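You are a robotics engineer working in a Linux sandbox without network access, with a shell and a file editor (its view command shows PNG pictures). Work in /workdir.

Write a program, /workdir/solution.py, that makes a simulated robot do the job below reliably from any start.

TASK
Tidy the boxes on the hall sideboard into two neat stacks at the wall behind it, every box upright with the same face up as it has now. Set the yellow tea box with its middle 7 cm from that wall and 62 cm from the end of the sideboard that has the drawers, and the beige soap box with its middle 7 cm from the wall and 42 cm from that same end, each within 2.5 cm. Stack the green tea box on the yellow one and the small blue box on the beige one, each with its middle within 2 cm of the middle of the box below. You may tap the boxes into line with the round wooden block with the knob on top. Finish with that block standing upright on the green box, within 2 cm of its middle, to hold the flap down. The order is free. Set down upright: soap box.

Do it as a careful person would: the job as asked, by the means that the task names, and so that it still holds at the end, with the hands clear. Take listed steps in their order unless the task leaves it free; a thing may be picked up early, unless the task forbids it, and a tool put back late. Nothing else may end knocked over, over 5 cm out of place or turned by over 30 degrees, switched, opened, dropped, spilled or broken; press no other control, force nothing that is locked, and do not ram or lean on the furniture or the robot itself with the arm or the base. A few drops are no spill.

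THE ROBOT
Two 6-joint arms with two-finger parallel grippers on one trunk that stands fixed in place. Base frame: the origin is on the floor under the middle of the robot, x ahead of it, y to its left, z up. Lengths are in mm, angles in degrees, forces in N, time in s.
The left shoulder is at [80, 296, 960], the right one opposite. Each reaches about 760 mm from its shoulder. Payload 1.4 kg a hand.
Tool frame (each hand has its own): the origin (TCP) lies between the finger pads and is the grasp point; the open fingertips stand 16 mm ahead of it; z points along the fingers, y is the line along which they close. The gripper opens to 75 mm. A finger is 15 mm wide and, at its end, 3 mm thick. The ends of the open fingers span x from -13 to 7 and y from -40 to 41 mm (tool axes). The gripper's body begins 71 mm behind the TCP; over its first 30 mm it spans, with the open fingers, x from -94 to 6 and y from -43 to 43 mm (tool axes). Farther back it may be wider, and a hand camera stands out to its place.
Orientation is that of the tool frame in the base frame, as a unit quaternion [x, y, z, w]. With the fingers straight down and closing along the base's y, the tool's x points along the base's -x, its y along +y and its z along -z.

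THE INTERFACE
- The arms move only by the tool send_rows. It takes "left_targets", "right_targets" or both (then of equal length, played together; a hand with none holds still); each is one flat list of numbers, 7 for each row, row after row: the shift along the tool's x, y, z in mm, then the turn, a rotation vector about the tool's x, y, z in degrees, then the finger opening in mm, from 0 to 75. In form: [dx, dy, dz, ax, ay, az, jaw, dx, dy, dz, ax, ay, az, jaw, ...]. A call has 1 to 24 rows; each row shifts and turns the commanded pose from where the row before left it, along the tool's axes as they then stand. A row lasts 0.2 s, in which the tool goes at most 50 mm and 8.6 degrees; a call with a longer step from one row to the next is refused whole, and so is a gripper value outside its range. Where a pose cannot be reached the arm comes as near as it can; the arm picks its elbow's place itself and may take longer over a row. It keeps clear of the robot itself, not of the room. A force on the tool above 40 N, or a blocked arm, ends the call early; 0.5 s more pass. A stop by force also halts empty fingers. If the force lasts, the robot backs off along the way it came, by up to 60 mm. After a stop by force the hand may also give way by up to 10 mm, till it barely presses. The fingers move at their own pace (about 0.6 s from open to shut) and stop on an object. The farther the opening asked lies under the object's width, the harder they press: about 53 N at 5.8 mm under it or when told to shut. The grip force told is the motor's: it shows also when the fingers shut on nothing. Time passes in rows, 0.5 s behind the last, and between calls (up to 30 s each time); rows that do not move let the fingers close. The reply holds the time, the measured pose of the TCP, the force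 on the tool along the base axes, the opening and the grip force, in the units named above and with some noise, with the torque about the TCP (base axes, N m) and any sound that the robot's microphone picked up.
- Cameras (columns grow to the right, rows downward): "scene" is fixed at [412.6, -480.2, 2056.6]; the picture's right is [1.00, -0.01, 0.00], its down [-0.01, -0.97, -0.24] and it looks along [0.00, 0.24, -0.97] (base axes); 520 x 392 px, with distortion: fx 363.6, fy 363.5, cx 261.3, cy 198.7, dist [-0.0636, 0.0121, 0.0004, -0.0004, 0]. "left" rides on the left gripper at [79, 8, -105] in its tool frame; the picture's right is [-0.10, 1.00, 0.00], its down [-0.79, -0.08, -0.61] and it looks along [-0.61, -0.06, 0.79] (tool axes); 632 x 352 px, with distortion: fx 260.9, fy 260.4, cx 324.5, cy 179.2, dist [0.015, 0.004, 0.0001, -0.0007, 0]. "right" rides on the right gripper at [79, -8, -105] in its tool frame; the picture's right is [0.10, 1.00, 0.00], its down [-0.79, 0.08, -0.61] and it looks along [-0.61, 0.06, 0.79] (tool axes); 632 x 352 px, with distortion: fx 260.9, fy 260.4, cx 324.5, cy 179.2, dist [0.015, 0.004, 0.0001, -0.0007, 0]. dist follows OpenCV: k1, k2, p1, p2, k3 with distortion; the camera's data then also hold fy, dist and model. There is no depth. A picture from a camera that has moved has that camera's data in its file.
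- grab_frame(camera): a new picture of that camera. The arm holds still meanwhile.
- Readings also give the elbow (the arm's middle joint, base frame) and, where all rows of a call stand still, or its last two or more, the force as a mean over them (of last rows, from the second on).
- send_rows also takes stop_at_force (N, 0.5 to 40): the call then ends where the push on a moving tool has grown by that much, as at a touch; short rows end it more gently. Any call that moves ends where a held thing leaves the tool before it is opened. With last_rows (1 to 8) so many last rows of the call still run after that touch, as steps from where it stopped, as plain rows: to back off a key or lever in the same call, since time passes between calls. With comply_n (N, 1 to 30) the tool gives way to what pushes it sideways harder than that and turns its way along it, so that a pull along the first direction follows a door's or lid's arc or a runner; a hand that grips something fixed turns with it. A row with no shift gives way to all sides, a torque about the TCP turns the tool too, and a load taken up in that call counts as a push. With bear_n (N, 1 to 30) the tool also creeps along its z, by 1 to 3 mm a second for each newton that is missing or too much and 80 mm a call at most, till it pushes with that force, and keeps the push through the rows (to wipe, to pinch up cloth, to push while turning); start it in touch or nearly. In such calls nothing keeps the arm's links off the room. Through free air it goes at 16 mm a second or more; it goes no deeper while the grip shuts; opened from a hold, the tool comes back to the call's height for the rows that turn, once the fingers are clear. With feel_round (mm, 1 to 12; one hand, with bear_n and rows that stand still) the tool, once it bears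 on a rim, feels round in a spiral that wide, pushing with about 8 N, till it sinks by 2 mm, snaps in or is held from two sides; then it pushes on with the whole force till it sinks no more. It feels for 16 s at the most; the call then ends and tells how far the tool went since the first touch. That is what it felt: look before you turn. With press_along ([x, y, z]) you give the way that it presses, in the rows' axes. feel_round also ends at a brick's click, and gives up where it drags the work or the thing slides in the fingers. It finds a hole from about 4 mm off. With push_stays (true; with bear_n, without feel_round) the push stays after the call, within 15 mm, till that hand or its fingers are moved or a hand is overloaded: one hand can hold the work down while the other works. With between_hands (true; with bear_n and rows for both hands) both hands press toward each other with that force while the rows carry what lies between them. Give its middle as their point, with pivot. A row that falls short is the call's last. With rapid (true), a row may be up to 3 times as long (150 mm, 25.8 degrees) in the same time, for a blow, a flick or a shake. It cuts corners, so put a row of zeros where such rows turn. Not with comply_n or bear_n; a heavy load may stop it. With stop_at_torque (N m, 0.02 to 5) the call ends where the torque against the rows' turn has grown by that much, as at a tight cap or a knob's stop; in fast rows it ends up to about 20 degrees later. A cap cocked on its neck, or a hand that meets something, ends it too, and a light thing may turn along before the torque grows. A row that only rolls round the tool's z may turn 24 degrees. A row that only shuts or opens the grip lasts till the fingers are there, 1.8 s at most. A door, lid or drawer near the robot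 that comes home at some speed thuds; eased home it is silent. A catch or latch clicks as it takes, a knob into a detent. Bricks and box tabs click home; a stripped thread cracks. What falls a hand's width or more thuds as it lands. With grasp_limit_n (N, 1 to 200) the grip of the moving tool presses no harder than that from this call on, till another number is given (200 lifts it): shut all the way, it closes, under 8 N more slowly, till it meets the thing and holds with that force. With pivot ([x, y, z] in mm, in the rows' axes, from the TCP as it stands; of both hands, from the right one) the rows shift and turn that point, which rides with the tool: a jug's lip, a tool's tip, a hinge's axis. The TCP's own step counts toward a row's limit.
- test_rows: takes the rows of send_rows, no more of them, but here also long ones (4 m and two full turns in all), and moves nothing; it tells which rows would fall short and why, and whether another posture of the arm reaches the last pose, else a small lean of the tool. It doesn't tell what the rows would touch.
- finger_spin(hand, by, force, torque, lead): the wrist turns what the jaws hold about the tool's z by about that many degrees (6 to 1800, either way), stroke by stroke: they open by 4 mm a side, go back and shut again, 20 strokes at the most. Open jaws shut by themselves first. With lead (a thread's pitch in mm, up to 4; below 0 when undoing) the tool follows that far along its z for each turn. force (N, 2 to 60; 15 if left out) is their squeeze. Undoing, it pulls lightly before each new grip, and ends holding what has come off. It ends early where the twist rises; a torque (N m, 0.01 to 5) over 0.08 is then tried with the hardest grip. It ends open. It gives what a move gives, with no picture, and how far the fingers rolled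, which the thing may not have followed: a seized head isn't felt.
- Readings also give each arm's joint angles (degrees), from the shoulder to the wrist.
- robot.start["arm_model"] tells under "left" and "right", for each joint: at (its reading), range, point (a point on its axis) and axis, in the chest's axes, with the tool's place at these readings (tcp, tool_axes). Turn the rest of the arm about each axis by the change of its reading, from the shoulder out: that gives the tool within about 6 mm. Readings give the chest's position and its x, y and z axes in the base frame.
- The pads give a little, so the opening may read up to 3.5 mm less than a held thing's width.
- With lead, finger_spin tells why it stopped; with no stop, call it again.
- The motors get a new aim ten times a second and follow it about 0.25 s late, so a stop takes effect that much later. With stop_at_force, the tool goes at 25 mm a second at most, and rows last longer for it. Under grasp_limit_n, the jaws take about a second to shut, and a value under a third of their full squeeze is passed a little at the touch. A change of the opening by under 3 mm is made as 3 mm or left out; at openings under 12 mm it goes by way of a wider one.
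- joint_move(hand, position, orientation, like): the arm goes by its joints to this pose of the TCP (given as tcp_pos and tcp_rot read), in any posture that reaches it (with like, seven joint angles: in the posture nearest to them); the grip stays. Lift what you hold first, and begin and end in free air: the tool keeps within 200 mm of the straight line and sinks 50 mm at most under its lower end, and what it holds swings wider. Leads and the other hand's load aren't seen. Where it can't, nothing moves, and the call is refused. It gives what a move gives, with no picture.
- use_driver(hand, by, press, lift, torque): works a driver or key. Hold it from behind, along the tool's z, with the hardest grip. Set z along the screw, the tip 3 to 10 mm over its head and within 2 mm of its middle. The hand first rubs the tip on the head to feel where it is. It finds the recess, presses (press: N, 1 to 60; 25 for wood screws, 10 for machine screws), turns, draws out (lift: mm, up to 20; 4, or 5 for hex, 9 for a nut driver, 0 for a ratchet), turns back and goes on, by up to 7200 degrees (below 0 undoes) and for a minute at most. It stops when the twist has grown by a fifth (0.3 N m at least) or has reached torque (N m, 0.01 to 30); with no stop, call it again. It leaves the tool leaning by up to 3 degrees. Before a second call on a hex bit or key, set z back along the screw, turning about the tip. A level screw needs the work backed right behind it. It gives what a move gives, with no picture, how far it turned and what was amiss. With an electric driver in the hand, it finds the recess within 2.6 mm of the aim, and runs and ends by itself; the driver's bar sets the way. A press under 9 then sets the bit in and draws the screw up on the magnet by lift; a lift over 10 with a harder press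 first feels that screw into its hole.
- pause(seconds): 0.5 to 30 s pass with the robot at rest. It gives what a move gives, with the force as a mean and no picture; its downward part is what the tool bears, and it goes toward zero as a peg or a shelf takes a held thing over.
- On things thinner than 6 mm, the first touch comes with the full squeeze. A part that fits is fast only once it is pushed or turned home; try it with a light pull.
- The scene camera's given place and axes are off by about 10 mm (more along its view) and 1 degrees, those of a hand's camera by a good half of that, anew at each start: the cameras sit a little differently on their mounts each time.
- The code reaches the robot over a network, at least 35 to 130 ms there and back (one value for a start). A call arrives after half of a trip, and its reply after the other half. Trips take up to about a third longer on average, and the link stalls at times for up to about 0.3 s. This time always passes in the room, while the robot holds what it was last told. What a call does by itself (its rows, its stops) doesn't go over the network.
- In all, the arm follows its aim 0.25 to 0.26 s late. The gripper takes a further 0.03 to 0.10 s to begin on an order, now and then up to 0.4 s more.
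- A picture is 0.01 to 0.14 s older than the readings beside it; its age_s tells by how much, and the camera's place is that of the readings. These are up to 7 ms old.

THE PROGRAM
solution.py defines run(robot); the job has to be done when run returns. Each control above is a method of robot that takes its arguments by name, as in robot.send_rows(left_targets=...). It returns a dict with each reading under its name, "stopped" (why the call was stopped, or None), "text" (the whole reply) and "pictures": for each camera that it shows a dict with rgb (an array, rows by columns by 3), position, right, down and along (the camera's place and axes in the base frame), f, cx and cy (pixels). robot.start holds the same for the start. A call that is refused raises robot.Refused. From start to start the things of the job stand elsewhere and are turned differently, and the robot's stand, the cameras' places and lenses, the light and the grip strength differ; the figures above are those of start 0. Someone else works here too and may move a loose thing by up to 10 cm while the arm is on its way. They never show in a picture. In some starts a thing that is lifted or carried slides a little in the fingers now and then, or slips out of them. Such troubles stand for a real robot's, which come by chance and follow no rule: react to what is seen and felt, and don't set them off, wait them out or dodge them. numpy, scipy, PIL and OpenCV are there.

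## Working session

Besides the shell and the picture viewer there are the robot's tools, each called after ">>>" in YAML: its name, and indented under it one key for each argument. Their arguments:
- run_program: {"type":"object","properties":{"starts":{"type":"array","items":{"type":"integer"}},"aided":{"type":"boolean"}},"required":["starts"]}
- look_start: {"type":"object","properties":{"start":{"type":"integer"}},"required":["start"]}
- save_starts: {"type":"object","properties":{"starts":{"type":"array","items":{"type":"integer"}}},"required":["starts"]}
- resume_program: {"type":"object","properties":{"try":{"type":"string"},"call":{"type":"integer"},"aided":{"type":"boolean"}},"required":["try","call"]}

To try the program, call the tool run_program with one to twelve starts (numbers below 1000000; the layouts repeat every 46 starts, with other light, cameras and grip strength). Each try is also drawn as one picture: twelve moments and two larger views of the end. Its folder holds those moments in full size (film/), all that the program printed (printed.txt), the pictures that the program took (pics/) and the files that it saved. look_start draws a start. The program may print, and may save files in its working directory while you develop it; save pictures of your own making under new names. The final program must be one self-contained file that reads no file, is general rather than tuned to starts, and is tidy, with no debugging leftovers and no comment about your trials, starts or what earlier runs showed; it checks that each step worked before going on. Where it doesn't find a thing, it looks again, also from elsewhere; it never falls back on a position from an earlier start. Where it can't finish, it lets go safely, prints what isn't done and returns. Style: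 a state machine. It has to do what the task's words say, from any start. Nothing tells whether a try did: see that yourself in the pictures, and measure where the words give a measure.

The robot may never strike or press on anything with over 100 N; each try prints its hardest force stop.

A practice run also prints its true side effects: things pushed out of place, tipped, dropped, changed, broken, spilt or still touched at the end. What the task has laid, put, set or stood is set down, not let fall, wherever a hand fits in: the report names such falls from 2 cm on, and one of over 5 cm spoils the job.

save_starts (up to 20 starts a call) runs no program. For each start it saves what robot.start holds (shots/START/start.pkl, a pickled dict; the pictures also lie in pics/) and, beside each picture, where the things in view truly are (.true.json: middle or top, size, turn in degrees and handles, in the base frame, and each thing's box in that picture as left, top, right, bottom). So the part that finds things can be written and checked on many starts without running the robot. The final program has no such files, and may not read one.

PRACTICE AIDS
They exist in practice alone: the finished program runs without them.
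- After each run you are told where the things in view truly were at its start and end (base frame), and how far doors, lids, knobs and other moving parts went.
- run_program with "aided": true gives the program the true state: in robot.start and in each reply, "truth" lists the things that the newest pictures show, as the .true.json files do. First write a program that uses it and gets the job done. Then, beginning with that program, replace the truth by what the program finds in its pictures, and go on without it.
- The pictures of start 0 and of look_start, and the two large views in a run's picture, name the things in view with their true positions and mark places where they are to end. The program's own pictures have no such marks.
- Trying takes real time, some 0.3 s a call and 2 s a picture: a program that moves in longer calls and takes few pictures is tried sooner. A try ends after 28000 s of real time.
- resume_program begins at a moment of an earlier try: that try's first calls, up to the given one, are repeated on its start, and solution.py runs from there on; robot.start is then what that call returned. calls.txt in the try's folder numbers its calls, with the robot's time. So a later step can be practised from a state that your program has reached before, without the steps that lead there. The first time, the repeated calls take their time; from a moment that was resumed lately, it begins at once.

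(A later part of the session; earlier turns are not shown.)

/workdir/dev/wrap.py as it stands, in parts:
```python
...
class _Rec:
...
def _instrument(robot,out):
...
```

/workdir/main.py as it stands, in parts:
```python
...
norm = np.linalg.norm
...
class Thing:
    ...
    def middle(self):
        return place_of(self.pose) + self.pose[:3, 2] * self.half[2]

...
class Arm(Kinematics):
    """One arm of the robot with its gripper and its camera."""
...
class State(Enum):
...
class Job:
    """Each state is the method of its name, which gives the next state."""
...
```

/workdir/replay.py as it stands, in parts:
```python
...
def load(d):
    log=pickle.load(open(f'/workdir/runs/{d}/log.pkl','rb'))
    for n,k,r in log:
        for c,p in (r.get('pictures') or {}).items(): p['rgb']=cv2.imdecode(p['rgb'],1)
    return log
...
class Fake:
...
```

```bash
cd /workdir && cat src/50_vision* src/60_scene*
```

```text
# ------------------------------------------------- fitting outlines to a picture

class View:
    """A picture, its lens and its edges."""
    DIRECTIONS = 12

    def __init__(self, picture):
        self.lens = picture
        u, _, v = np.linalg.svd(np.array([picture[k] for k in ("right", "down", "along")]).T)
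        self.pose = shift(picture["position"])
        self.pose[:3, :3] = u @ v
        rgb = cv2.GaussianBlur(np.asarray(picture["rgb"], np.float32), (0, 0), 0.7)
        self.rows, self.columns = rgb.shape[:2]
        r, g, b = np.moveaxis(np.log(rgb + 8), 2, 0)
        self.colour = np.dstack([r - g, b - g, (r + g + b) / 3])
        r, g, b = np.moveaxis(rgb / 255, 2, 0)
        self.light = (r + g + b) / 3
        level = cv2.GaussianBlur(self.light, (0, 0), 4)[..., None] + 0.15
        tones = np.dstack([2 * (r - g), 1.5 * (b - g), self.light])
        self.dx = cv2.Sobel(tones, -1, 1, 0, scale=1 / 8) / level
        self.dy = cv2.Sobel(tones, -1, 0, 1, scale=1 / 8) / level
        self.edge_distance = self.distances_to_edges()

    def distances_to_edges(self):
        """For each direction, how far each pixel is from an edge that runs so."""
        a = (self.dx ** 2 - self.dy ** 2).sum(2)
        b = 2 * (self.dx * self.dy).sum(2)
        angle, size = np.arctan2(b, a) / 2, 2000 * np.hypot(a, b) ** 0.5
        edges = cv2.Canny((size * np.cos(angle)).astype(np.int16),
                          (size * np.sin(angle)).astype(np.int16), 40, 80, L2gradient=True) > 0
        runs = [edges & (abs(np.cos(angle - k * np.pi / self.DIRECTIONS)) > 0.966)
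                for k in range(self.DIRECTIONS)]
        return np.stack([cv2.distanceTransform((~run).astype(np.uint8), cv2.DIST_L2, 3)
                         for run in runs])

    def project(self, points, camera):
        lens = self.lens
        k1, k2, p1, p2, k3 = lens.get("dist", np.zeros(5))
        local = (points - place_of(camera)) @ camera[:3, :3]
        x, y = (np.clip(local[..., i] / np.maximum(local[..., 2], 1), -2, 2) for i in (0, 1))
        r = x * x + y * y
        gain = 1 + r * (k1 + r * (k2 + r * k3))
        x, y = (x * gain + 2 * p1 * x * y + p2 * (r + 2 * x * x),
                y * gain + 2 * p2 * x * y + p1 * (r + 2 * y * y))
        return np.stack([lens["f"] * x + lens["cx"],
                         lens.get("fy", lens["f"]) * y + lens["cy"]], -1)

    def inside(self, pixels, border=2):
        return ((pixels > border) & (pixels < (self.columns - 1 - border,
                                               self.rows - 1 - border))).all(-1)

    @staticmethod
    def sample(image, pixels):
        """The image at a table of pixels."""
        return cv2.remap(image, pixels.astype(np.float32), None, cv2.INTER_LINEAR,
                         borderMode=cv2.BORDER_REPLICATE)

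    def nearest_edges(self, pixels, normals, reach):
        """How far along each normal a like edge lies, and how clear it is (0 to 1)."""
        steps = np.arange(-reach - 1, reach + 2)
        probes = pixels[:, None] + normals[:, None] * steps[:, None]
        dx, dy = self.sample(self.dx, probes), self.sample(self.dy, probes)
        nx, ny = normals.T[..., None, None]
        power = np.maximum(norm(dx * nx + dy * ny, axis=2) - norm(dy * nx - dx * ny, axis=2), 0)
        before, at, after = power[:, :-2], power[:, 1:-1], power[:, 2:]
        merit = (np.minimum(at, 0.08) * ((at >= before) & (at > after))
                 * np.exp(-0.5 * (steps[1:-1] / reach) ** 2))
        best = np.arange(len(pixels)), merit.argmax(1)
        a, b, c = before[best], at[best], after[best]
        fine = np.clip(0.5 * (a - c) / np.minimum(a - 2 * b + c, -1e-9), -0.5, 0.5)
        return steps[best[1] + 1] + fine, np.clip((b - 0.012) / 0.03, 0, 1) * (merit[best] > 0)


@dataclass
class Body:
    """Solids at a pose. Each column of spread is a twist by which the pose may be off."""
    solids: list
    pose: np.ndarray
    spread: np.ndarray = field(default_factory=lambda: np.zeros((6, 0)))

    def hides(self, eye, points, grow):
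        back = inv(self.pose)
        eye, points = apply(back, eye[None])[0], apply(back, points)
        return np.any([solid.hides(eye, points, grow) for solid in self.solids], 0)


def spread_of(*sigmas):
    """Independent doubts about x, y, z and the turns about them."""
    return np.diag(np.array(sigmas, float))[:, np.nonzero(sigmas)[0]]


@dataclass
class Fit:
    """The outcome of a fit; the lists begin with the camera, the counts with the first body."""
    score: float
    poses: list
    steps: list
    covariances: list
    found: np.ndarray
    sought: np.ndarray

    def share(self, index):
        """The part of a body's visible outline that lies on edges of the picture."""
        return self.found[index] / (self.sought[index] + 3)


class Outlines:
    """Moves a camera and some bodies, within their doubts, till the outlines fit a view."""
    TRUST = 0.15    # neighbouring edge points err alike, so each counts for less than one

    def __init__(self, view, camera, bodies, screens=(), spacing=5):
        self.view, self.movers, self.screens = view, [camera, *bodies], list(screens)
        self.spacing = spacing
        cuts = np.cumsum([0] + [mover.spread.shape[1] for mover in self.movers])
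        self.slots = [slice(a, b) for a, b in zip(cuts, cuts[1:])]
        self.size = cuts[-1]

    def poses(self, state):
        return [nudge(m.pose, m.spread @ state[slot]) for m, slot in zip(self.movers, self.slots)]

    def edge_points(self, camera, bodies, spacing):
        """Points on the visible edges, their directions and the bodies that own them."""
        eye, parts = place_of(camera), []
        for index, body in enumerate(bodies):
            local_eye = apply(inv(body.pose), eye[None])[0]
            ends = apply(body.pose, np.vstack([s.visible_edges(local_eye) for s in body.solids]))
            runs = ends[:, 1] - ends[:, 0]
            counts = (norm(runs, axis=1) * self.view.lens["f"] / spacing
                      / np.maximum(norm(ends.mean(1) - eye, axis=1), 100))
            marks = np.r_[0, np.cumsum(counts)]
            ticks = np.arange(0.5, marks[-1])
            edge = np.searchsorted(marks, ticks) - 1
            points = ends[edge, 0] + runs[edge] * ((ticks - marks[edge]) / counts[edge])[:, None]
            parts.append(np.c_[points, runs[edge], np.full(len(edge), index)])
        rows = np.vstack(parts)
        rows = rows[self.view.inside(self.view.project(rows[:, :3], camera))
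                    & ((rows[:, :3] - eye) @ camera[:3, 2] > 30)]
        for body, grow in [(b, -0.5) for b in bodies] + [(s, 2.0) for s in self.screens]:
            rows = rows[~body.hides(eye, rows[:, :3], grow)]
        return rows[:, :3], rows[:, 3:6], rows[:, 6].astype(int)

    def linearise(self, state, spacing):
        """Owners, pixels and normals of the edge points, and how the state moves the pixels."""
        camera, *poses = self.poses(state)
        bodies = [Body(mover.solids, pose) for mover, pose in zip(self.movers[1:], poses)]
        points, runs, owners = self.edge_points(camera, bodies, spacing)
        pixels = self.view.project(points, camera)
        slope = 10 * np.stack([self.view.project(points + axis / 10, camera) - pixels
                               for axis in np.eye(3)], -1)
        normals = np.einsum("nij,nj->ni", slope, runs)[:, ::-1] * (-1, 1)
        normals /= norm(normals, axis=1)[:, None] + 1e-9
        blocks = []
        for index, (mover, pose) in enumerate(zip(self.movers, [camera, *poses])):
            turn = np.radians(np.cross((points - place_of(pose))[:, None], slope))
            sign = (owners == index - 1)[:, None, None] if index else -1
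            blocks.append(sign * np.concatenate([slope, turn], -1) @ mover.spread)
        return owners, pixels, normals, np.concatenate(blocks, -1)

    def search(self):
        """Promising states, found by ever closer random trials."""
        view, random = self.view, np.random.default_rng(0)
        owners, pixels, normals, motion = self.linearise(np.zeros(self.size), 2 * self.spacing)
        if len(pixels) < 4:
            return []
        angles = np.arctan2(normals[:, 1], normals[:, 0])
        lanes = np.round(angles * view.DIRECTIONS / np.pi).astype(int) % view.DIRECTIONS
        weights = 1 / np.sqrt(np.bincount(owners)[owners] + 10.0)
        motion = motion.reshape(-1, self.size)
        gains, modes = np.linalg.eigh(motion.T @ motion / len(pixels))
        gains = np.sqrt(np.maximum(gains, 1e-9))
        trials = np.vstack([np.zeros(self.size), 1.2 * random.normal(size=(3000, self.size))])
        for blur in np.geomspace(np.clip(norm(gains) / 3, 2.5, 12), 2, 5):
            moved = np.round(pixels + (trials @ motion.T).reshape(len(trials), -1, 2)).astype(int)
            gaps = view.edge_distance[lanes, np.clip(moved[..., 1], 0, view.rows - 1),
                                      np.clip(moved[..., 0], 0, view.columns - 1)]
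            merit = (np.where(view.inside(moved, 0), np.exp(-gaps / blur), 0.25) @ weights
                     / weights.sum() - 0.002 * (trials ** 2).sum(1))
            rest, seeds = trials[np.argsort(-merit)[:600]], []
            while len(rest) and len(seeds) < 40:
                seeds.append(rest[0])
                rest = rest[norm((rest - rest[0]) @ modes * gains, axis=1) > blur]
            jitter = random.normal(size=(50 * len(seeds), self.size))
            trials = np.vstack([seeds, np.repeat(seeds, 50, 0)
                                + jitter * np.minimum(0.7 * blur / gains, 0.6) @ modes.T])
        return seeds

    def refine(self, state):
        """Pull the outlines from a state onto the nearest edges."""
        for reach in (8, 5, 3, 2, 2):
            owners, pixels, normals, motion = self.linearise(state, self.spacing)
            if len(pixels) < 6:
                return None
            motion = np.einsum("ni,nij->nj", normals, motion)
            offsets, clarity = self.view.nearest_edges(pixels, normals, reach)
            step = np.zeros(self.size)
            for _ in range(6):
                misfit = (offsets - motion @ step) / (0.4 * reach)
                weights = clarity / (1 + misfit ** 2) ** 2 / (reach / 2) ** 2
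                gain = motion.T @ (weights[:, None] * motion)
                step = np.linalg.solve(gain + np.eye(self.size),
                                       motion.T @ (weights * offsets) - state)
            state = state + step
        hits = clarity * (abs(offsets - motion @ step) < 1.2)
        covariance = inv(self.TRUST * gain + np.eye(self.size))
        count = len(self.movers) - 1
        return Fit(hits.sum() / (len(hits) + 10) - 0.002 * state @ state, self.poses(state),
                   [state[slot] for slot in self.slots],
                   [covariance[slot, slot] for slot in self.slots],
                   np.bincount(owners, hits, count), np.bincount(owners, None, count))

    def fit(self, tries=5):
        """The best fit, or None if hardly anything is in view."""
        fits = [self.refine(state) for state in self.search()[:tries]]
        return max(filter(None, fits), key=lambda fit: fit.score, default=None)


# ---------------------------------------------------------- finding the things

BOARD = [Solid(corners((-DEPTH, -LENGTH, -0.1), (-2, 0, 0)))]


def board_of(room):
    return Body(BOARD, shift((room.wall, room.end, TOP)))


class Overview:
    """A picture of the sideboard from a known camera pose; screens hide parts of it."""
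    CELL = 3.0
    PROOF = 0.6         # the least proof that a thing is there
    UNSEEN = 0.7        # what it counts for that a hidden thing was there before
    COLOUR_DOUBT = np.array([0.16, 0.3, 0.25])

    def __init__(self, view, camera, screens, room=None):
        self.view, self.camera, self.screens, self.room = view, camera, screens, room

    def plan_view(self, low, high, level):
        """A grid of points at one level, their colours, and which of them are in the picture."""
        x, y = np.meshgrid(*(np.arange(a, b, self.CELL) for a, b in zip(low, high)), indexing="ij")
        points = np.dstack([x, y, np.full(x.shape, level)])
        pixels = self.view.project(points, self.camera)
        return points, self.view.sample(self.view.colour, pixels), self.view.inside(pixels)

    def find_sideboard(self):
        """Fix the room and the camera's pose by the rectangle that is redder than all round it."""
        points, colour, seen = self.plan_view((100, -1200), (1100, 1200), TOP)
        redness = cv2.GaussianBlur(colour[..., 0] - colour[..., 1], (0, 0), 3)
        cells = int(DEPTH / self.CELL), int(LENGTH / self.CELL)
        merit = 0
        for axis in (0, 1):
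            size = (cells[1], 1) if axis == 0 else (1, cells[0])
            rise = cv2.boxFilter(np.gradient(redness, axis=axis) * seen, -1, size, normalize=False)
            merit += np.roll(rise, cells[axis] // 2, axis) - np.roll(rise, -cells[axis] // 2, axis)
        middle = points[np.unravel_index(merit.argmax(), merit.shape)]
        board = board_of(Room(middle[0] + DEPTH / 2, middle[1] + LENGTH / 2))
        board.spread = spread_of(15, 15, 0, 0, 0, 0)
        camera = Body([], self.camera, spread_of(8, 8, 25, 1.2, 1.2, 1.2))
        fit = Outlines(self.view, camera, [board], self.screens, spacing=3).fit()
        if fit and fit.score > 0.3:
            self.camera, self.room = fit.poses[0], Room(*place_of(fit.poses[1])[:2])

    def board_view(self, level):
        room = self.room
        return self.plan_view((room.wall - DEPTH - 30, room.end - LENGTH),
                              (room.wall + 15, room.end), level)

    @cached_property
    def wood(self):
        _, colour, seen = self.board_view(TOP)
        return np.median(colour[seen], 0)

    def likeness(self, thing, colour):
        """How well colours match the thing's top, from 0 to 1."""
        off = (colour - self.wood - thing.colour) / self.COLOUR_DOUBT
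        return (1 / (1 + ((off ** 2).sum(-1) / 4) ** 2)).astype(np.float32)

    def candidates(self, thing, below, others):
        """Free poses on the sideboard or on a thing at which a like patch lies, the best first."""
        level = below.height() if below else TOP
        points, colour, seen = self.board_view(level + thing.face_height)
        likeness = self.likeness(thing, colour) * seen
        feet = points - thing.face_height * Z
        free = below.distance(feet) < 3 if below else np.ones(seen.shape, bool)
        for other in others:
            free &= other.distance(feet + 20 * Z) > 5
        cells = np.arange(-26, 27) * self.CELL
        grid = np.dstack([*np.meshgrid(cells, cells, indexing="ij"),
                          np.full((len(cells),) * 2, thing.face_height - 15)])
        yaws, maps = np.arange(0, 180, 10 if thing.cornered else 180), []
        for yaw in yaws:
            gap = thing.shape_distance(grid @ spin(2, yaw)[:3, :3])
            inner, ring = gap < 0, (gap > 3) & (gap < 12)
            off_wall = feet[..., 0] + grid[inner, 0].max() < self.room.wall + 6
            maps.append(cv2.filter2D(likeness, -1, inner / inner.sum() - 0.7 * ring / ring.sum())
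                        * (free & off_wall))
        merit, turn = np.max(maps, 0), np.argmax(maps, 0)
        poses = []
        while len(poses) < 4 and merit.max() > 0.15:
            best = np.unravel_index(merit.argmax(), merit.shape)
            poses.append(standing(feet[best], yaws[turn[best]]))
            merit[norm(points - points[best], axis=2) < 30] = 0
        return poses

    def check(self, thing, pose, others):
        """Fit the thing near a pose: the fitted pose, and the proof (None if it is hidden)."""
        screens = self.screens + [Body(t.solids, t.pose) for t in others]
        body = Body(thing.solids, pose, spread_of(4, 4, 0, 0, 0, 5))
        points = apply(pose, thing.face())
        shown = ~np.any([s.hides(place_of(self.camera), points, 3) for s in screens], 0)
        shown &= self.view.inside(self.view.project(points, self.camera))
        if shown.mean() < 0.3:
            return pose, None
        fit = Outlines(self.view, Body([], self.camera), [body], screens, spacing=1.5).fit(tries=2)
        if fit is None:
            return pose, None
        pixels = self.view.project(apply(fit.poses[1], thing.face()[shown]), self.camera)
        likeness = self.likeness(thing, self.view.sample(self.view.colour, pixels[None]))
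        return fit.poses[1], float(np.sqrt(likeness.mean() * fit.share(0)))

    def find(self, thing, others):
        """The thing's pose, where it was or elsewhere, or None."""
        best = (None, self.PROOF)
        if thing.pose is not None:
            pose, proof = self.check(thing, thing.pose, others)
            if any(thing.bears(t) for t in others):
                return pose if (proof or 0) > self.UNSEEN else thing.pose
            if proof is None or proof > self.PROOF:
                best = (pose, (proof or self.UNSEEN) + 0.03)
        if best[1] < 0.85:
            for below in [None] + [t for t in others if t is thing.support]:
                for pose in self.candidates(thing, below, others):
                    pose, proof = self.check(thing, pose, others)
                    if (proof or 0) > best[1]:
                        best = (pose, proof)
        return best[0]
```

```bash
cd /workdir && cat src/70_arm*
```

```text
# --------------------------------------------------------- moving and looking

FINGERTIPS = np.array([(4.0, -39.7, 14.0), (4.0, 39.7, 14.0)])     # wide open, in tool axes
PALM = Solid(corners((-94, -52, -90), (5, 52, -65)))


class Interrupted(Exception):
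    """A motion was stopped before its end."""


def read_pose(reply, name):
    pose = shift(reply[f"{name}_tcp_pos"])
    pose[:3, :3] = Rotation.from_quat(reply[f"{name}_tcp_rot"]).as_matrix()
    return pose


def stride(start, end):
    """The length of a step between two poses, with a degree counted as 6 mm."""
    twist = twist_between(start, end)
    return max(norm(twist[:3]), 6 * norm(twist[3:]))


class Arm(Kinematics):
    """One arm of the robot with its gripper and its camera."""
    DRIFT = np.r_[np.full(6, 0.1), np.full(3, 0.7), np.full(3, 0.3), np.zeros(6)]
    FRICTION = np.array([0.22, 0.5, 0.6, 0.45, 0.4, 0.3])     # how far a moving joint trails
    SOFTNESS = np.array([7, 7, 7, 45, 45, 45]) / 1000         # how far it gives, per kg mm

    def __init__(self, robot, name):
        camera = View(robot.start["pictures"][name]).pose
        super().__init__(name, inv(read_pose(robot.start, name)) @ camera)
        self.robot = robot
        self.read(robot.start)
        self.command = self.joints
        self.opening = 75.0
        self.carry(0.0)

    def read(self, reply):
        self.joints = self.inverse(read_pose(reply, self.name))[0]
        self.width = reply[f"{self.name}_grip_width"]

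    def tool(self):
        return self.tool_at(self.joints)

    def carry(self, mass, middle=(0, 0, 0)):
        """From now on allow for a load with its middle at a point in tool axes."""
        self.mass, self.middle, self.bias = mass, np.array([middle], float), np.zeros(6)

    def sag(self, joints):
        """How far each joint gives under the load."""
        trials = joints[..., None, :] + np.vstack([np.zeros(6), np.degrees(1e-4) * np.eye(6)])
        heights = apply(self.chain(trials)[2], self.middle)[..., 0, 2]
        return self.mass * self.SOFTNESS * (heights[..., :1] - heights[..., 1:]) / 1e-4

    def send(self, aims, **options):
        """Play the rows that lead the command through some joint angles."""
        path = [self.command]
        for aim in np.clip(aims, JOINT_LOW + 0.3, JOINT_HIGH - 0.3):
            rows = int(stride(*self.chain(np.array([path[-1], aim]))[2]) / 44) + 1
            path += list(np.linspace(path[-1], aim, rows + 1)[1:])
        for first in range(0, len(path) - 1, 24):
            part = np.array(path[first:first + 25])
            poses = self.chain(part)[2]
            rows = [[*twist_between(np.eye(4), step), self.opening]
                    for step in inv(poses[:-1]) @ poses[1:]]
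            reply = self.robot.send_rows(**{f"{self.name}_targets": np.ravel(rows).tolist()},
                                         **options)
            self.read(reply)
            self.command = self.joints if reply["stopped"] else part[-1]
            if reply["stopped"]:
                raise Interrupted(reply["stopped"])

    def follow(self, legs, pace):
        """Go along legs of joint angles at `pace` mm a row, easing in and out of each.

        The command leads each joint by its friction, and lets go of that lead at the end.
        """
        aims = [self.joints]
        for leg in legs:
            poses = self.chain(leg)[2]
            marks = np.cumsum([0] + [stride(a, b) + 1e-6 for a, b in zip(poses, poses[1:])])
            if marks[-1] > 0.5:
                speeds = np.ones(int(marks[-1] / pace) + 2)
                speeds[[0, -1]] = 0.5
                ticks = np.cumsum(speeds) / speeds.sum() * marks[-1]
                aims += list(np.array([np.interp(ticks, marks, joint) for joint in leg.T]).T)
        aims = np.array(aims + aims[-1:] * 2)
        leads = np.zeros_like(aims)
        for i in range(1, len(aims) - 1):
            leads[i] = np.clip(leads[i - 1] + 3 * (aims[i] - aims[i - 1]),
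                               -self.FRICTION, self.FRICTION)
        self.send((aims + leads - self.sag(aims) + self.bias)[1:])

    def move(self, tools, pace=20):
        """Go in straight lines through tool poses."""
        self.follow([self.joints_for(line(a, b)) for a, b in zip([self.tool(), *tools], tools)],
                    pace)

    def settle(self, tool, tolerance):
        """Close in on a pose to within a tolerance along the tool's axes, unless held back."""
        for attempt in range(3):
            off = twist_between(np.eye(4), inv(tool) @ self.tool())
            if (abs(off[:3]) < tolerance).all() and norm(off[3:]) < 2:
                return
            if attempt and norm(off[:3]) > 18:
                return
            if attempt:
                self.bias = np.clip(self.bias + 0.7 * (self.joints_for(tool) - self.joints), -2, 2)
            self.move([tool], pace=10)

    def set_opening(self, opening, **options):
        self.opening = float(opening)
        self.send([self.command] * 2, **options)

    def rest(self):
        """From close by, take the home pose exactly, so that the command is known again."""
        home = self.chain(self.home)[2]
        self.read(self.robot.joint_move(
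            hand=self.name, position=place_of(home).tolist(),
            orientation=Rotation.from_matrix(home[:3, :3]).as_quat().tolist()))
        self.command = self.home
        self.carry(0.0)

    def finger_screen(self, tool):
        fingers = [Solid([(x, side * (self.width / 2 + y), z) for z, back, thick in FINGER
                          for x in (back, 7) for y in (0, thick)]) for side in (-1, 1)]
        return Body(fingers + [PALM], tool)

    def screen(self):
        """The hand and the arm, which hide things from the other cameras."""
        centres, radii = self.balls(self.tool(), self.width)
        points = centres[:, None] + 0.75 * radii[:, None, None] * corners((-1,) * 3, (1,) * 3)
        upper = np.array([points[-1], points[-1] - centres[-1] + self.shoulder])
        parts = np.split(points, [36, len(points) - 5]) + [upper]
        return Body([Solid(part.reshape(-1, 3)) for part in parts], np.eye(4))

    def picture(self):
        view = View(self.robot.grab_frame(camera=self.name)["pictures"][self.name])
        self.joints = self.inverse(view.pose @ inv(self.mount))[0]
        return view

    def slope(self, function):
        """How a function of the errors changes with each of them."""
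        base = function(self.errors)
        return np.array([(function(self.errors + 0.01 * unit) - base) / 0.01
                         for unit in np.eye(len(self.errors))]).T

    def find_fingers(self, view):
        """Learn how the camera sits from the open fingertips, seen against the bright wall."""
        def expected(errors):
            return view.project(FINGERTIPS, nudge(self.mount, errors[12:])).ravel()
        dark = view.light < 0.5 * np.median(view.light[view.rows // 2:])
        _, labels = cv2.connectedComponents(
            cv2.morphologyEx(dark.astype(np.uint8), cv2.MORPH_OPEN, np.ones((3, 3))))
        pixels = np.argwhere(np.isin(labels, labels[-25]) & (labels > 0))[:, ::-1]
        seen = []
        for tip in expected(self.errors).reshape(2, 2):
            near = pixels[abs(pixels - tip).max(1) < 45]
            if len(near) == 0:
                return False
            seen += list(near[near[:, 1] < near[:, 1].min() + 5].mean(0))
        slope = self.slope(expected)
        off = seen - expected(self.errors)
        weight = inv(slope @ self.covariance @ slope.T + 1.5 * np.eye(4))
        if off @ weight @ off > 25:
            return False
        gain = self.covariance @ slope.T @ weight
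        self.errors = self.errors + gain @ off
        self.covariance = self.covariance - gain @ slope @ self.covariance
        return True

    def locate(self, view, room, things, held=None, sought=None):
        """Correct the arm's errors and the things' poses by a view.

        Gives, for each thing in view, the share of its outline that was found.
        """
        self.covariance = self.covariance + np.diag(self.DRIFT ** 2)
        root = np.linalg.cholesky(self.covariance)
        pose = self.camera_at(self.joints)
        slope = self.slope(lambda errors: twist_between(pose, self.camera_at(self.joints, errors)))
        bodies = [Body(t.solids, t.pose, spread_of(1.5, 1.5, 0, 0, 0, 1.5) * (1 + (t is sought)))
                  for t in things]
        screens = [self.finger_screen(self.tool())]
        if held:
            screens.append(Body(held.solids, held.pose))
        fit = Outlines(view, Body([], pose, slope @ root), bodies + [board_of(room)], screens).fit()
        if fit is None or fit.score < 0.35 or fit.found.sum() < 30:
            return {}
        self.errors = self.errors + root @ fit.steps[0]
        self.covariance = root @ fit.covariances[0] @ root.T
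        shares = {t: fit.share(i) for i, t in enumerate(things) if fit.sought[i] > 15}
        for thing, pose in zip(things, fit.poses[1:]):
            if shares.get(thing, 0) > 0.45:
                thing.pose = pose
        return shares

    def correct(self, offset):
        """Take in that the hand was seen so far from where it was thought to be."""
        change = np.r_[np.zeros(6), offset, np.zeros(9)]
        self.errors = self.errors + change
        self.covariance = self.covariance + np.outer(change, change)

    def locate_held(self, view, thing, grip):
        """The tool's pose in the axes of the thing that it holds, or None if that isn't seen.

        The thing may have slid down between the pads, or swung about them.
        """
        camera = Body([], nudge(self.mount, self.errors[12:]))
        down = -self.tool()[2, :3]
        trials = [(slide, 0, 1.2) for slide in np.arange(0, thing.size[2] - grip[2, 3] + 8, 8)]
        trials += [(slide, swing, 6) for slide in (0, 14) for swing in (-28, -14, 14, 28)]
        best, most = None, 0.45
        for slide, swing, doubt in trials:
            pose = spin(1, swing) @ shift(slide * down) @ inv(grip)
            turns = np.c_[Y * doubt, X * 0.7, Z * 0.7, pose[:3, 2]]
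            spread = np.c_[np.c_[4 * down, 2.5 * np.cross(Y, down), 0.7 * Y],
                           np.cross(np.radians(turns.T), place_of(pose)).T]
            body = Body(thing.solids, pose, np.r_[spread, np.c_[np.zeros((3, 3)), turns]])
            fit = Outlines(view, camera, [body], [self.finger_screen(np.eye(4))], 3).fit(tries=2)
            merit = fit.score - 0.02 * (slide > 0) - 0.15 * (swing != 0) if fit else 0
            if merit > most:
                best, most = inv(fit.poses[1]), merit
        return best
```

```bash
cd /workdir && cat src/80_machine*; cat off.py; cat dev/wrap.py; cat replay.py
```

```text
# ------------------------------------------------------------ the state machine

class State(Enum):
    UNFOLD = auto()
    SURVEY = auto()
    SEARCH = auto()
    CALIBRATE = auto()
    CHOOSE = auto()
    APPROACH = auto()
    GRASP = auto()
    LIFT = auto()
    CARRY = auto()
    LOWER = auto()
    SET_DOWN = auto()
    RELEASE = auto()
    WITHDRAW = auto()
    RECOVER = auto()
    VERIFY = auto()
    GIVE_UP = auto()
    DONE = auto()


class Job:
    """Each state is the method of its name, which gives the next state."""
    LIMITS = {State.CHOOSE: 26, State.SEARCH: 4, State.RECOVER: 10}

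    def __init__(self, robot):
        self.robot = robot
        self.arms = [Arm(robot, "left"), Arm(robot, "right")]
        self.things = things_of_the_job()
        self.room = self.camera = None      # the sideboard and the scene camera's true pose
        self.visits = dict.fromkeys(State, 0)
        self.move = None                    # the pick and place in hand
        self.grip = None                    # the tool's pose in the axes of the held thing
        self.stages = 0                     # how often the held thing has been moved on

    def run(self):
        state = State.UNFOLD
        while state is not State.DONE:
            self.visits[state] += 1
            if self.visits[state] > self.LIMITS.get(state, np.inf):
                state = State.GIVE_UP
            try:
                state = getattr(self, state.name.lower())()
            except (Interrupted, self.robot.Refused):
                state = State.DONE if state is State.GIVE_UP else State.RECOVER

    # Helpers

    @property
    def arm(self):
        return self.move.arm

    @property
    def thing(self):
        return self.move.thing

    @property
    def planner(self):
        return Planner(self.room, self.things, self.arms)

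    def known(self, but=None):
        return [t for t in self.things if t.pose is not None and t is not but]

    def travel(self, arm, tool):
        """Take an empty hand to a pose; False if there is no clear way."""
        way = self.planner.transit(arm, arm.tool(), tool, arm.opening)
        if way is not None:
            arm.follow([way], pace=36)
        return way is not None

    def go_home(self, arm):
        if not (self.room and self.travel(arm, arm.tool_at(arm.home))):
            arm.move([shift(max(TOP + 130 - arm.tool()[2, 3], 0) * Z) @ arm.tool()], pace=24)
            arm.follow([np.linspace(arm.joints, arm.home, 30)], pace=30)
        arm.rest()

    def look(self, arm, sought=None):
        return arm.locate(arm.picture(), self.room, self.known(), sought=sought)

    def overview(self):
        view = View(self.robot.grab_frame(camera="scene")["pictures"]["scene"])
        overview = Overview(view, self.camera if self.room else view.pose,
                            [arm.screen() for arm in self.arms], self.room)
        if self.room is None:
            overview.find_sideboard()
            self.room, self.camera = overview.room, overview.camera
        return overview

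    def seek(self, overview):
        """Look for the things whose places are unknown, the most colourful first."""
        for thing in sorted(self.things, key=lambda t: -norm(t.colour[:2])):
            if thing.pose is None:
                thing.pose = overview.find(thing, self.known())

    def disturbed(self, overview, but=None):
        """Whether the overview shows that things have been moved; follows them."""
        moved = False
        for thing in reversed(self.known(but)):
            pose = overview.find(thing, self.known(thing))
            if pose is not None and norm(place_of(pose) - place_of(thing.pose)) > 10:
                thing.pose, moved = pose, True
        return moved

    def pick_tool(self, outside=0.0):
        """The tool's pose for the grip, or that share of the way out, by the thing's last pose."""
        pick = self.move.pick
        spun = wrap(yaw_of(self.thing.pose) - yaw_of(pick.pose), 180)
        pose = standing(place_of(self.thing.pose), yaw_of(pick.pose) + spun * self.thing.cornered)
        return pose @ inv(pick.pose) @ shift(outside * pick.lead) @ pick.tool

    def holds(self):
        return self.grip is not None and -9 < self.arm.width - self.thing.waist < 14

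    def look_at_load(self):
        """Measure how the thing sits in the fingers, and where the hand and the others are."""
        arm, thing = self.arm, self.thing
        view = arm.picture()
        grip = arm.locate_held(view, thing, self.grip)
        if grip is not None:
            self.grip = grip
        thing.pose = arm.tool() @ inv(self.grip)
        overview = self.overview()
        self.disturbed(overview, but=thing)
        arm.locate(view, self.room, self.known(thing), held=thing)
        thing.pose = arm.tool() @ inv(self.grip)
        pose, proof = overview.check(thing, thing.pose, self.known(thing))
        if (proof or 0) > overview.PROOF:
            arm.correct((place_of(pose) - place_of(thing.pose)) * (0.4, 0.8, 0))
            thing.pose = arm.tool() @ inv(self.grip)

    # States

    def unfold(self):
        for arm in self.arms:
            self.go_home(arm)
        return State.SURVEY

    def survey(self):
        """Find the sideboard and every thing from above."""
        overview = self.overview()
        if self.room is None:
            return State.SEARCH
        for thing in reversed(self.known()):
            thing.pose = overview.find(thing, self.known(thing))
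        self.seek(overview)
        if len(self.known()) < len(self.things):
            return State.SEARCH
        for thing in self.things:
            thing.accepted = self.room.in_place(thing)
        return State.CHOOSE if self.visits[State.CALIBRATE] else State.CALIBRATE

    def search(self):
        """Look again with each arm elsewhere, from above and through the hand's camera."""
        for arm, inward in itertools.product(self.arms, (200, -60)):
            place = (330, arm.shoulder[1] + arm.side * inward, TOP + 290)
            lookout = arm.joints_for(pointing(place, arm.side * inward / 12, 55))
            arm.follow([np.linspace(arm.joints, lookout, 30)], pace=36)
            overview = self.overview()
            if self.room:
                self.seek(overview)
                view = arm.picture()
                arm.locate(view, self.room, self.known())
                self.seek(Overview(view, arm.camera_at(arm.joints),
                                   [arm.finger_screen(arm.tool())], self.room))
            arm.follow([np.linspace(arm.joints, arm.home, 30)], pace=36)
            if len(self.known()) == len(self.things):
                return State.CHOOSE if self.visits[State.CALIBRATE] else State.CALIBRATE
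        return State.SURVEY

    def calibrate(self):
        """Learn each arm's errors from a few views of the things."""
        for arm in self.arms:
            view = arm.picture()
            arm.find_fingers(view)
            arm.locate(view, self.room, self.known())
            nearest = sorted(self.known(), key=lambda t: abs(t.middle()[1] - arm.shoulder[1]))
            target = np.mean([t.middle() for t in nearest[:2]], 0)
            for distance, yaw, pitch in ((130, -15, 62), (60, 25, 42)):
                tool = (standing((*target[:2], TOP + 175), arm.side * yaw)
                        @ pointing(-distance * X, 0, pitch))
                if self.travel(arm, tool):
                    self.look(arm)
            self.go_home(arm)
        return State.SURVEY

    def choose(self):
        if all(self.room.in_place(t) for t in self.things):
            return State.VERIFY
        self.move = (self.planner.next_move()
                     or Planner(self.room, self.things, self.arms, margin=0.5).next_move())
        return State.APPROACH if self.move else State.GIVE_UP

    def approach(self):
        """Go before the thing, and make sure that it and its neighbours are still there."""
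        arm, thing = self.arm, self.thing
        arm.opening = thing.opening
        if not self.travel(arm, self.pick_tool(outside=1)) or self.disturbed(self.overview()):
            return State.WITHDRAW
        mouth = 1 - 12 / norm(self.move.pick.lead)
        for attempt in range(4):
            before = place_of(thing.pose)
            if self.look(arm, thing).get(thing, 0) < 0.4:
                break
            if attempt and norm(place_of(thing.pose) - before) < 4:
                arm.settle(self.pick_tool(mouth), (6, 1.5, 8))
                return State.GRASP
            arm.move([self.pick_tool(mouth)], pace=10)
        return State.WITHDRAW

    def grasp(self):
        arm, thing = self.arm, self.thing
        arm.move([self.pick_tool()], pace=12)
        if self.look(arm, thing).get(thing, 1) < 0.25:
            return State.RELEASE
        arm.settle(self.pick_tool(), (3, 2, 3))
        grip = self.move.grip() @ inv(self.pick_tool()) @ arm.tool()
        self.grip = spin(2, -yaw_of(grip)) @ grip
        self.grip[1, 3] = 0.0
        arm.set_opening(0, grasp_limit_n=thing.squeeze)
        return State.LIFT if self.holds() else State.RELEASE

    def lift(self):
        arm, thing = self.arm, self.thing
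        arm.carry(thing.mass, apply(inv(self.grip), thing.half[None] * Z)[0])
        arm.move([shift(HOVER * Z) @ arm.tool()], pace=8)
        self.stages = 0
        return State.CARRY

    def carry(self):
        """Check the load and the scene, then go one stage: before the stack, or above the goal."""
        arm, thing = self.arm, self.thing
        self.look_at_load()
        if not self.holds():
            return State.RECOVER
        self.stages += 1
        planner = Planner(self.room, self.things, self.arms, margin=0.3)
        move = planner.onward(self.move, self.grip) if self.stages < 9 else None
        if move is None:
            return State.LOWER
        self.move = move
        before, above = (stride(pose @ move.grip(), arm.tool()) for pose in move.way[-2:])
        if above < 25:
            return State.SET_DOWN
        tools = (move.way[-1:] if before < 25 else move.way[:-1]) @ move.grip()
        arm.move(tools)
        arm.settle(tools[-1], (6, 5, 6))
        return State.CARRY

    def lower(self):
        """With no sound way on, bring the thing down where it is."""
        arm, thing = self.arm, self.thing
        outline = apply(thing.pose, thing.skin())
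        level = max([TOP] + [t.height() for t in self.known(thing)
                             if t.distance(outline * (1, 1, 0) + t.middle() * Z).min() < 0])
        drop = level - apply(thing.pose, thing.corners)[:, 2].min()
        arm.carry(0.0)
        arm.move([shift(drop * Z) @ arm.tool()], pace=8)
        thing.pose = standing((*place_of(thing.pose)[:2], level), yaw_of(thing.pose))
        return State.RELEASE

    def set_down(self):
        arm, thing, pose = self.arm, self.thing, self.move.put.pose
        tool = self.move.put.tool
        arm.settle(shift(HOVER * Z) @ tool, (5, 2.5, 5))
        arm.move([shift(4 * Z) @ tool], pace=6)
        arm.carry(0.0)
        for depth in (2, 6):
            arm.move([shift(-depth * Z) @ tool], pace=4)
            if arm.tool()[2, 3] < tool[2, 3] + 2.5:
                break
        held = arm.tool() @ inv(self.grip)
        thing.pose = standing((*place_of(held)[:2], pose[2, 3]), yaw_of(held))
        return State.RELEASE

    def release(self):
        """Open the fingers, draw them straight out, and look at what they have left."""
        arm = self.arm
        arm.carry(0.0)
        arm.set_opening(self.thing.opening)
        self.grip = None
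        stance = min(self.move.pick, self.move.put,
                     key=lambda s: norm(place_of(s.tool) - place_of(arm.tool())))
        arm.move([shift(stance.lead) @ arm.tool()], pace=12)
        self.look(arm, self.thing)
        return State.WITHDRAW

    def withdraw(self):
        self.go_home(self.arm)
        return State.SURVEY

    def recover(self):
        """After a stop or a loss: go on with what is still held, or clear the hands away."""
        if self.holds():
            return State.CARRY
        if self.grip is not None:
            arm, thing = self.arm, self.thing
            arm.carry(0.0)
            arm.set_opening(75)
            self.grip = None
            arm.move([shift(50 * Z) @ arm.tool() @ shift(-70 * Z)], pace=12)
            thing.pose = None
        return State.UNFOLD

    def verify(self):
        """Look at the stacks from the side as well."""
        for base in (t for t in self.things if t.support is None):
            arm = min(self.arms, key=lambda a: abs(a.shoulder[1] - base.middle()[1]))
            if self.travel(arm, pointing(base.middle() + (-250, 0, 130), 0, 10)):
                self.look(arm)
            self.go_home(arm)
        return State.DONE if all(self.room.in_place(t) for t in self.things) else State.SURVEY

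    def give_up(self):
        """Say what is left, let go safely and clear the hands away."""
        left = [t.name for t in self.things if not (self.room and self.room.in_place(t))]
        print("Not done, these are not in place:", ", ".join(left))
        if self.holds():
            self.lower()
            self.release()
        self.unfold()
        return State.DONE


def run(robot):
    Job(robot).run()
import json,pickle,sys,time
from main import *
np.set_printoptions(precision=1,suppress=True,linewidth=190)
NAMES={'laun':0,'dye ':1,'camo':2,'mint':3,'grat':4}
def truth_poses(tr):
    return {NAMES[t['name'][:4]]:standing([*t['centre'][:2],t['foot_top_z'][0]],t['yaw']) for t in tr if t['name'][:4] in NAMES}
def truth_room(tr):
    dr=[t for t in tr if 'drawer' in t['name']][0]['centre'];return Room(dr[0]+285,dr[1]+260)
def layout(s):
    tr=json.load(open(f'/workdir/shots/{s}/pics/000_scene.true.json'))['things']
    things=things_of_the_job()
    for k,p in truth_poses(tr).items(): things[k].pose=p
    return truth_room(tr),things
def describe(m,P):
    g=inv(m.pick.pose)@m.pick.tool;p=np.degrees(np.arcsin(-g[2,2]))
    return f"{m.thing.name.split()[-3 if m.thing.name[0] in 'yg' else -2 if m.thing.name[0] in 'sb' else -1][:4]}:{m.arm.name[0]} p{p:.0f} b{-g[0,3]:.0f} h{g[2,3]:.0f} s{yaw_of(g):.0f} >{m.put.pose[0,3]:.0f},{m.put.pose[1,3]:.0f},{wrap(yaw_of(m.put.pose)):.0f} z{P.route(m.arm,m.thing,g,shift(HOVER*Z)@m.pick.pose,m.put.pose)[0][2][2,3]-TOP:.0f} c{m.cost:.0f}"
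def sim(s,rng=None,shove=False):
    room,things=layout(s);arms=[Kinematics(h,shift([79,8*k,-105])) for h,k in(('left',1),('right',-1))]
    if rng is not None:
        for a in arms:
            a.errors[:6]=rng.normal(size=6)*[.7,.7,.7,3.5,1.5,1]
            q=a.inverse(pointing((450,-250*a.side,1000),0,60))[0];a.errors[6:9]=place_of(a.chain(q)[2])-place_of(a.tool_at(q))
    if shove:
        while True:
            t=things[rng.integers(5)];a=rng.uniform(0,6.3);old=t.pose;t.pose=standing(place_of(old)+rng.uniform(40,100)*np.array([np.cos(a),np.sin(a),0]),yaw_of(old)+rng.uniform(-20,20));sk=apply(t.pose,t.skin())
            if min(o.distance(sk).min() for o in things if o is not t)>10 and sk[:,0].min()>room.wall-415: break
            t.pose=old
    P=Planner(room,things,arms);out=[];t0=time.time()
    for k in range(13):
        if all(room.in_place(t) for t in things): break
        m=P.next_move()
        if m is None: out.append('STUCK');break
        out.append(describe(m,P));m.thing.pose=m.put.pose
        if P.transit(m.arm,m.put.outside(),m.arm.tool_at(m.arm.home),m.thing.opening) is None: out.append('NOHOME')
    return f"{s:2d} {'OK ' if all(room.in_place(t) for t in things) else 'BAD'} n={len(out)} {time.time()-t0:.0f}s  "+' | '.join(out)
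if __name__=='__main__':
    for s in sys.argv[1:]: print(sim(int(s)),flush=True)


# ======================= development wrapper =======================
import pickle as _pk, sys as _sys, time as _time, traceback as _tb
_NAMES={'laun':0,'dye ':1,'camo':2,'mint':3,'grat':4}
_SHORT=['soap','blue','yell','gree','bloc']
class _Rec:
    def __init__(s,robot):
        s.notes=[];s.corner=None;s.fits=None;s._r=robot;s.start=robot.start;s.Refused=robot.Refused;s.log=[('start',{},dict(robot.start))];s.truth={};s.clock=0;s.see(robot.start);s.last={}
    def see(s,r):
        for t in r.get('truth',None) or []:
            if t['name'][:4] in _NAMES: s.truth[_NAMES[t['name'][:4]]]=t
            if 'drawer' in t['name'] and s.corner is None: s.corner=np.array([t['centre'][0]+285,t['centre'][1]+260,0])
        s.clock=r.get('clock',s.clock)
    def __getattr__(s,n):
        f=getattr(s._r,n)
        def g(**k):
            try: r=f(**k)
            except s.Refused as e:
                s.log.append((n,k,dict(refused=str(e))));s.notes.append(f'REFUSED@{len(s.log)-1} {str(e)[:150]}');raise
            s.log.append((n,k,dict(r)));s.see(r)
            odd=[l for l in r.get('text','').split('\n') if l[:4] not in('left','righ','ches','cloc','trut','take') and l]
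            if r.get('stopped') or odd: s.notes.append(f"@{len(s.log)-1}:{r.get('stopped') or ''} {' '.join(odd)[:110] if not r.get('stopped') else ''}")
            if 'clock' in r: s.last=r
            return r
        return g
def _instrument(robot,out):
    np.set_printoptions(precision=1,suppress=True,linewidth=200)
    J=Job(robot);brief=robot.notes
    def P(*a): print(f'[{len(robot.log)-1:3d} {robot.clock:5.1f}]',*a,file=out)
    def err(t):
        k=J.things.index(t);T=robot.truth.get(k)
        if T is None or t.pose is None or robot.corner is None: return ''
        off=np.array([J.room.wall,J.room.end,0])-robot.corner
        return f"e{t.middle()-off-np.array(T['centre'])} y{wrap(yaw_of(t.pose)-T['yaw'],180)*t.cornered:.0f} tilt {tilt_of(t.pose):.0f}/{T['tilt']}"
    nm=lambda t:_SHORT[J.things.index(t)]
    def wrapm(cls,name,after):
        f=getattr(cls,name);f=getattr(f,'_f',f)
        def g(self,*a,**k):
            r=f(self,*a,**k);after(self,r,a,k);return r
        g._f=f;setattr(cls,name,g)
    last={}
    wrapm(Outlines,'fit',lambda s,r,a,k:last.update(fit=r,o=s))
    def sc(): return f"sc{last['fit'].score:.2f} n{last['fit'].sought.sum()}" if last['fit'] else 'nofit'
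    def keep(tag): 
        if getattr(robot,'fits',None) is not None: robot.fits.append((len(robot.log)-1,tag,last['o'],last['fit']))
    wrapm(Arm,'locate',lambda s,r,a,k:(keep('loc'),P('   loc',s.name[0],sc(),' '.join(f'{nm(t)}{v:.2f}' for t,v in r.items()),err(k['sought']) if k.get('sought') else (err(k['held']) if k.get('held') else s.errors))))
    wrapm(Arm,'locate_held',lambda s,r,a,k:(keep('held'),P('   held',sc(),None if r is None else twist_between(a[2],r)),(r is None or stride(a[2],r)>36 or norm(place_of(r)-place_of(a[2]))>7) and brief.append(f'SLID@{len(robot.log)-1}'+('?' if r is None else str(twist_between(a[2],r)[[0,2,4]])))))
    wrapm(Arm,'correct',lambda s,r,a,k:P('   correct',a[0]))
    wrapm(Arm,'find_fingers',lambda s,r,a,k:P('   fingers',r,s.errors[12:]))
    wrapm(Overview,'check',lambda s,r,a,k:(keep('chk'),P('   chk',nm(a[0]),r[1] and round(r[1],2),place_of(r[0])) if (r[1] or 0)<.7 else 0))
    def sent(s,r,a,k):
        e=twist_between(s.chain(s.command+s.sag(s.command)-s.bias)[2],s.chain(s.joints)[2]);L=robot.last
        P('   go',s.name[0],len(a[0]),place_of(s.tool()),'err',e[:3],'F',L.get(s.name+'_contact_force'),'w',s.width,L.get(s.name+'_grip_force'),*[l for l in L['text'].split('\n') if any(w in l for w in('reach','sound','clear','thud','heard'))])
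    wrapm(Arm,'send',sent)
    wrapm(Job,'disturbed',lambda s,r,a,k:r and (brief.append(f'MOVED@{len(robot.log)-1}'),P('   MOVED',' | '.join(f'{nm(t)} {err(t)}' for t in s.known()))))
    for st in State:
        n=st.name.lower()
        if n=='done': continue
        def after(s,r,a,k,n=n):
            x=''
            if n=='choose' and r is State.APPROACH:
                m=s.move;g=m.grip();x=f"{nm(m.thing)}:{m.arm.name[0]} p{np.degrees(np.arcsin(-g[2,2])):.0f} b{abs(g[0,3]):.0f} h{g[2,3]:.0f} s{yaw_of(g):.0f} {place_of(m.pick.pose)}>{place_of(m.put.pose)} z{m.way[2][2,3]-TOP:.0f} c{m.cost:.0f}";brief.append(nm(m.thing)+('*' if norm(place_of(m.put.pose)-s.room.goal(m.thing))>20 else ''))
            if n=='survey': x=' | '.join(f'{nm(t)} '+(err(t) or str(place_of(t.pose)) if t.pose is not None else 'NONE') for t in s.things)
            if n=='carry' and r is not State.RECOVER: x=f'{s.move.delivers} {err(s.thing)} {place_of(s.move.put.pose)} grip{place_of(s.grip)} p{np.degrees(np.arcsin(-s.grip[2,2])):.0f}'
            if (n,r.name) not in _USUAL: brief.append(f'({n}>{r.name}@{len(robot.log)-1})')
            P(n.upper(),'->',r.name,x)
        wrapm(Job,n,after)
    return J,brief
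_USUAL={('unfold','SURVEY'),('survey','CALIBRATE'),('calibrate','SURVEY'),('survey','CHOOSE'),('choose','APPROACH'),('approach','GRASP'),('grasp','LIFT'),('lift','CARRY'),('carry','SET_DOWN'),('carry','CARRY'),('set_down','RELEASE'),('release','WITHDRAW'),('withdraw','SURVEY'),('choose','VERIFY'),('verify','DONE')}
def run(robot):
    R=_Rec(robot);out=open('out.txt','w',buffering=1);J,brief=_instrument(R,out)
    try: J.run()
    except Exception:
        _tb.print_exc(file=out);brief.append(_tb.format_exc()[-300:])
    out.close();print(' '.join(brief),f't={R.clock}')
    for n,k,r in R.log:
        if r.get('pictures'): r['pictures']={c:{**p,'rgb':cv2.imencode('.png',np.asarray(p['rgb']))[1]} for c,p in r['pictures'].items()}
    _pk.dump(R.log,open('log.pkl','wb'))
"""replay a logged try through the current code; rp(dir, upto) -> job, recorder"""
import sys,pickle,io
import solution as S
from solution import *
from PIL import Image
def load(d):
    log=pickle.load(open(f'/workdir/runs/{d}/log.pkl','rb'))
    for n,k,r in log:
        for c,p in (r.get('pictures') or {}).items(): p['rgb']=cv2.imdecode(p['rgb'],1)
    return log
class End(BaseException): pass
class Fake:
    class Refused(Exception): pass
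    def __init__(s,log,upto): s.log=log;s.start=log[0][2];s.i=0;s.upto=min(upto,len(log)-1)
    def __getattr__(s,n):
        def g(**k):
            s.i+=1
            if s.i>s.upto or s.log[s.i][0]!=n or k.get('camera')!=s.log[s.i][1].get('camera'): raise End()
            if 'refused' in s.log[s.i][2]: raise s.Refused()
            return s.log[s.i][2]
        return g
def rp(d,upto=10**6,out=None):
    R=S._Rec(Fake(load(d),upto));R.fits=[];J,b=S._instrument(R,out or io.StringIO())
    try: J.run()
    except End: pass
    return J,R
def draw(o,fit,scale=1,crop=None):
    v=o.view;im=cv2.resize(np.asarray(v.lens['rgb']),None,fx=scale,fy=scale,interpolation=cv2.INTER_CUBIC)
    for poses,col in (([m.pose for m in o.movers],(0,255,255)),(fit.poses if fit else None,(255,0,255))):
        if poses is None: continue
        P=o.edge_points(poses[0],[Body(m.solids,p) for m,p in zip(o.movers[1:],poses[1:])],4/scale if col[0] else 8/scale)[0]
        u=np.round((v.project(P,poses[0])+.5)*scale-.5).astype(int);im[u[:,1],u[:,0]]=col
        if col[0]: im[np.minimum(u[:,1]+1,im.shape[0]-1),u[:,0]]=col
    return im
def sheet(ims,out='/workdir/pics/a.png',cols=2):
    h=max(i.shape[0] for i in ims);w=max(i.shape[1] for i in ims);M=np.zeros((h*-(-len(ims)//cols),w*cols,3),np.uint8)
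    for k,i in enumerate(ims): M[k//cols*h:,k%cols*w:][:i.shape[0],:i.shape[1]]=i
    Image.fromarray(M).save(out)
if __name__=='__main__':
    want=sys.argv[2:];J,R=rp(sys.argv[1],max(int(w.split(':')[0]) for w in want));ims=[]
    for w in want:
        c,*tag=w.split(':');F=[f for f in R.fits if f[0]==int(c) and (not tag or f[1]==tag[0])]
        if F: im=draw(*F[0][2:]);cv2.putText(im,w,(5,im.shape[0]-8),0,.6,(255,0,0),2);ims.append(im)
    sheet(ims)
```

```bash
cd /workdir && ls runs | tr '\n' ' '; cat ed.py build.py; cat > mkset.py <<'E'
"""dump every scene picture's context from logged tries"""
import sys,importlib,pickle,os
run=sys.argv[1]
S=importlib.import_module('sol_'+run[:3]);sys.modules['solution']=S
import replay,numpy as np,io,traceback
R=S._Rec(replay.Fake(replay.load(run),10**6));J,b=S._instrument(R,io.StringIO())
rows=[];looks=[]
f=S.Job.overview
def truth(): return {k:(np.array(t['centre'])+np.array([J.room.wall,J.room.end,0])-R.corner,t['yaw'],t['tilt']) for k,t in R.truth.items()}
def ov(self):
    r=f(self)
    if self.room is not None:
        st=[x.name for x in traceback.extract_stack() if x.name.upper() in S.State.__members__]
        rows.append(dict(run=run,idx=len(R.log)-1,state=st[-1],camera=self.camera,room=(self.room.wall,self.room.end),arms=[(a.name,a.mount,a.errors.copy(),a.joints.copy(),a.width) for a in self.arms],poses=[None if t.pose is None else t.pose.copy() for t in self.things],truth=truth(),held=self.things.index(self.thing) if self.grip is not None else None))
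    return r
S.Job.overview=ov
g=S.Arm.locate
def loc(self,view,room,things,held=None,sought=None):
    before={t:t.middle() for t in things}
    r=g(self,view,room,things,held=held,sought=sought)
    st=[x.name for x in traceback.extract_stack() if x.name.upper() in S.State.__members__];T=truth()
    for t,v in r.items():
        k=J.things.index(t)
        if k in T: looks.append((run,len(R.log)-1,st[-1],k,v,np.linalg.norm(before[t]-T[k][0])))
    return r
S.Arm.locate=loc
try: J.run()
except replay.End: pass
os.makedirs('sets',exist_ok=True);pickle.dump((rows,looks),open(f'sets/{run}.pkl','wb'));print(run,len(rows),len(R.log),len(R._r.log))
E
(ls runs | grep -E '^01[34]_start' | OMP_NUM_THREADS=1 xargs -P 1 -n 1 python mkset.py > mkset.log 2>&1 &)
```

```text
003_start14 004_start4 005_start11 005_start6 005_start8 006_start11 007_start0 007_start6 008_start6 009_start6 010_start0 010_start13 010_start2 010_start24 010_start38 010_start7 011_start24 011_start7 012_start1 012_start10 012_start24 012_start3 012_start32 012_start4 012_start5 012_start7 012_start8 012_start9 013_start0 013_start11 013_start12 013_start13 013_start14 013_start15 013_start16 013_start17 013_start18 013_start19 013_start2 013_start6 014_start18 014_start20 014_start21 014_start22 014_start23 014_start25 014_start26 014_start27 014_start28 014_start29 014_start30 014_start31 import glob
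def sub(k,a,b,all=False):
    f=glob.glob(f'/workdir/src/{k}*')[0] if k[0].isdigit() else k
    s=open(f).read();assert s.count(a)>=1,(f,a);assert all or s.count(a)==1,('many',f,a);open(f,'w').write(s.replace(a,b))
import sys,glob
src=''.join(open(f).read() for f in sorted(glob.glob('/workdir/src/*.py'))).rstrip()+'\n'
open('/workdir/main.py','w').write(src)
if len(sys.argv)>1:
    open('/workdir/solution.py','w').write(src+(open('/workdir/dev/'+sys.argv[1]+'.py').read() if sys.argv[1]!='final' else ''))
```

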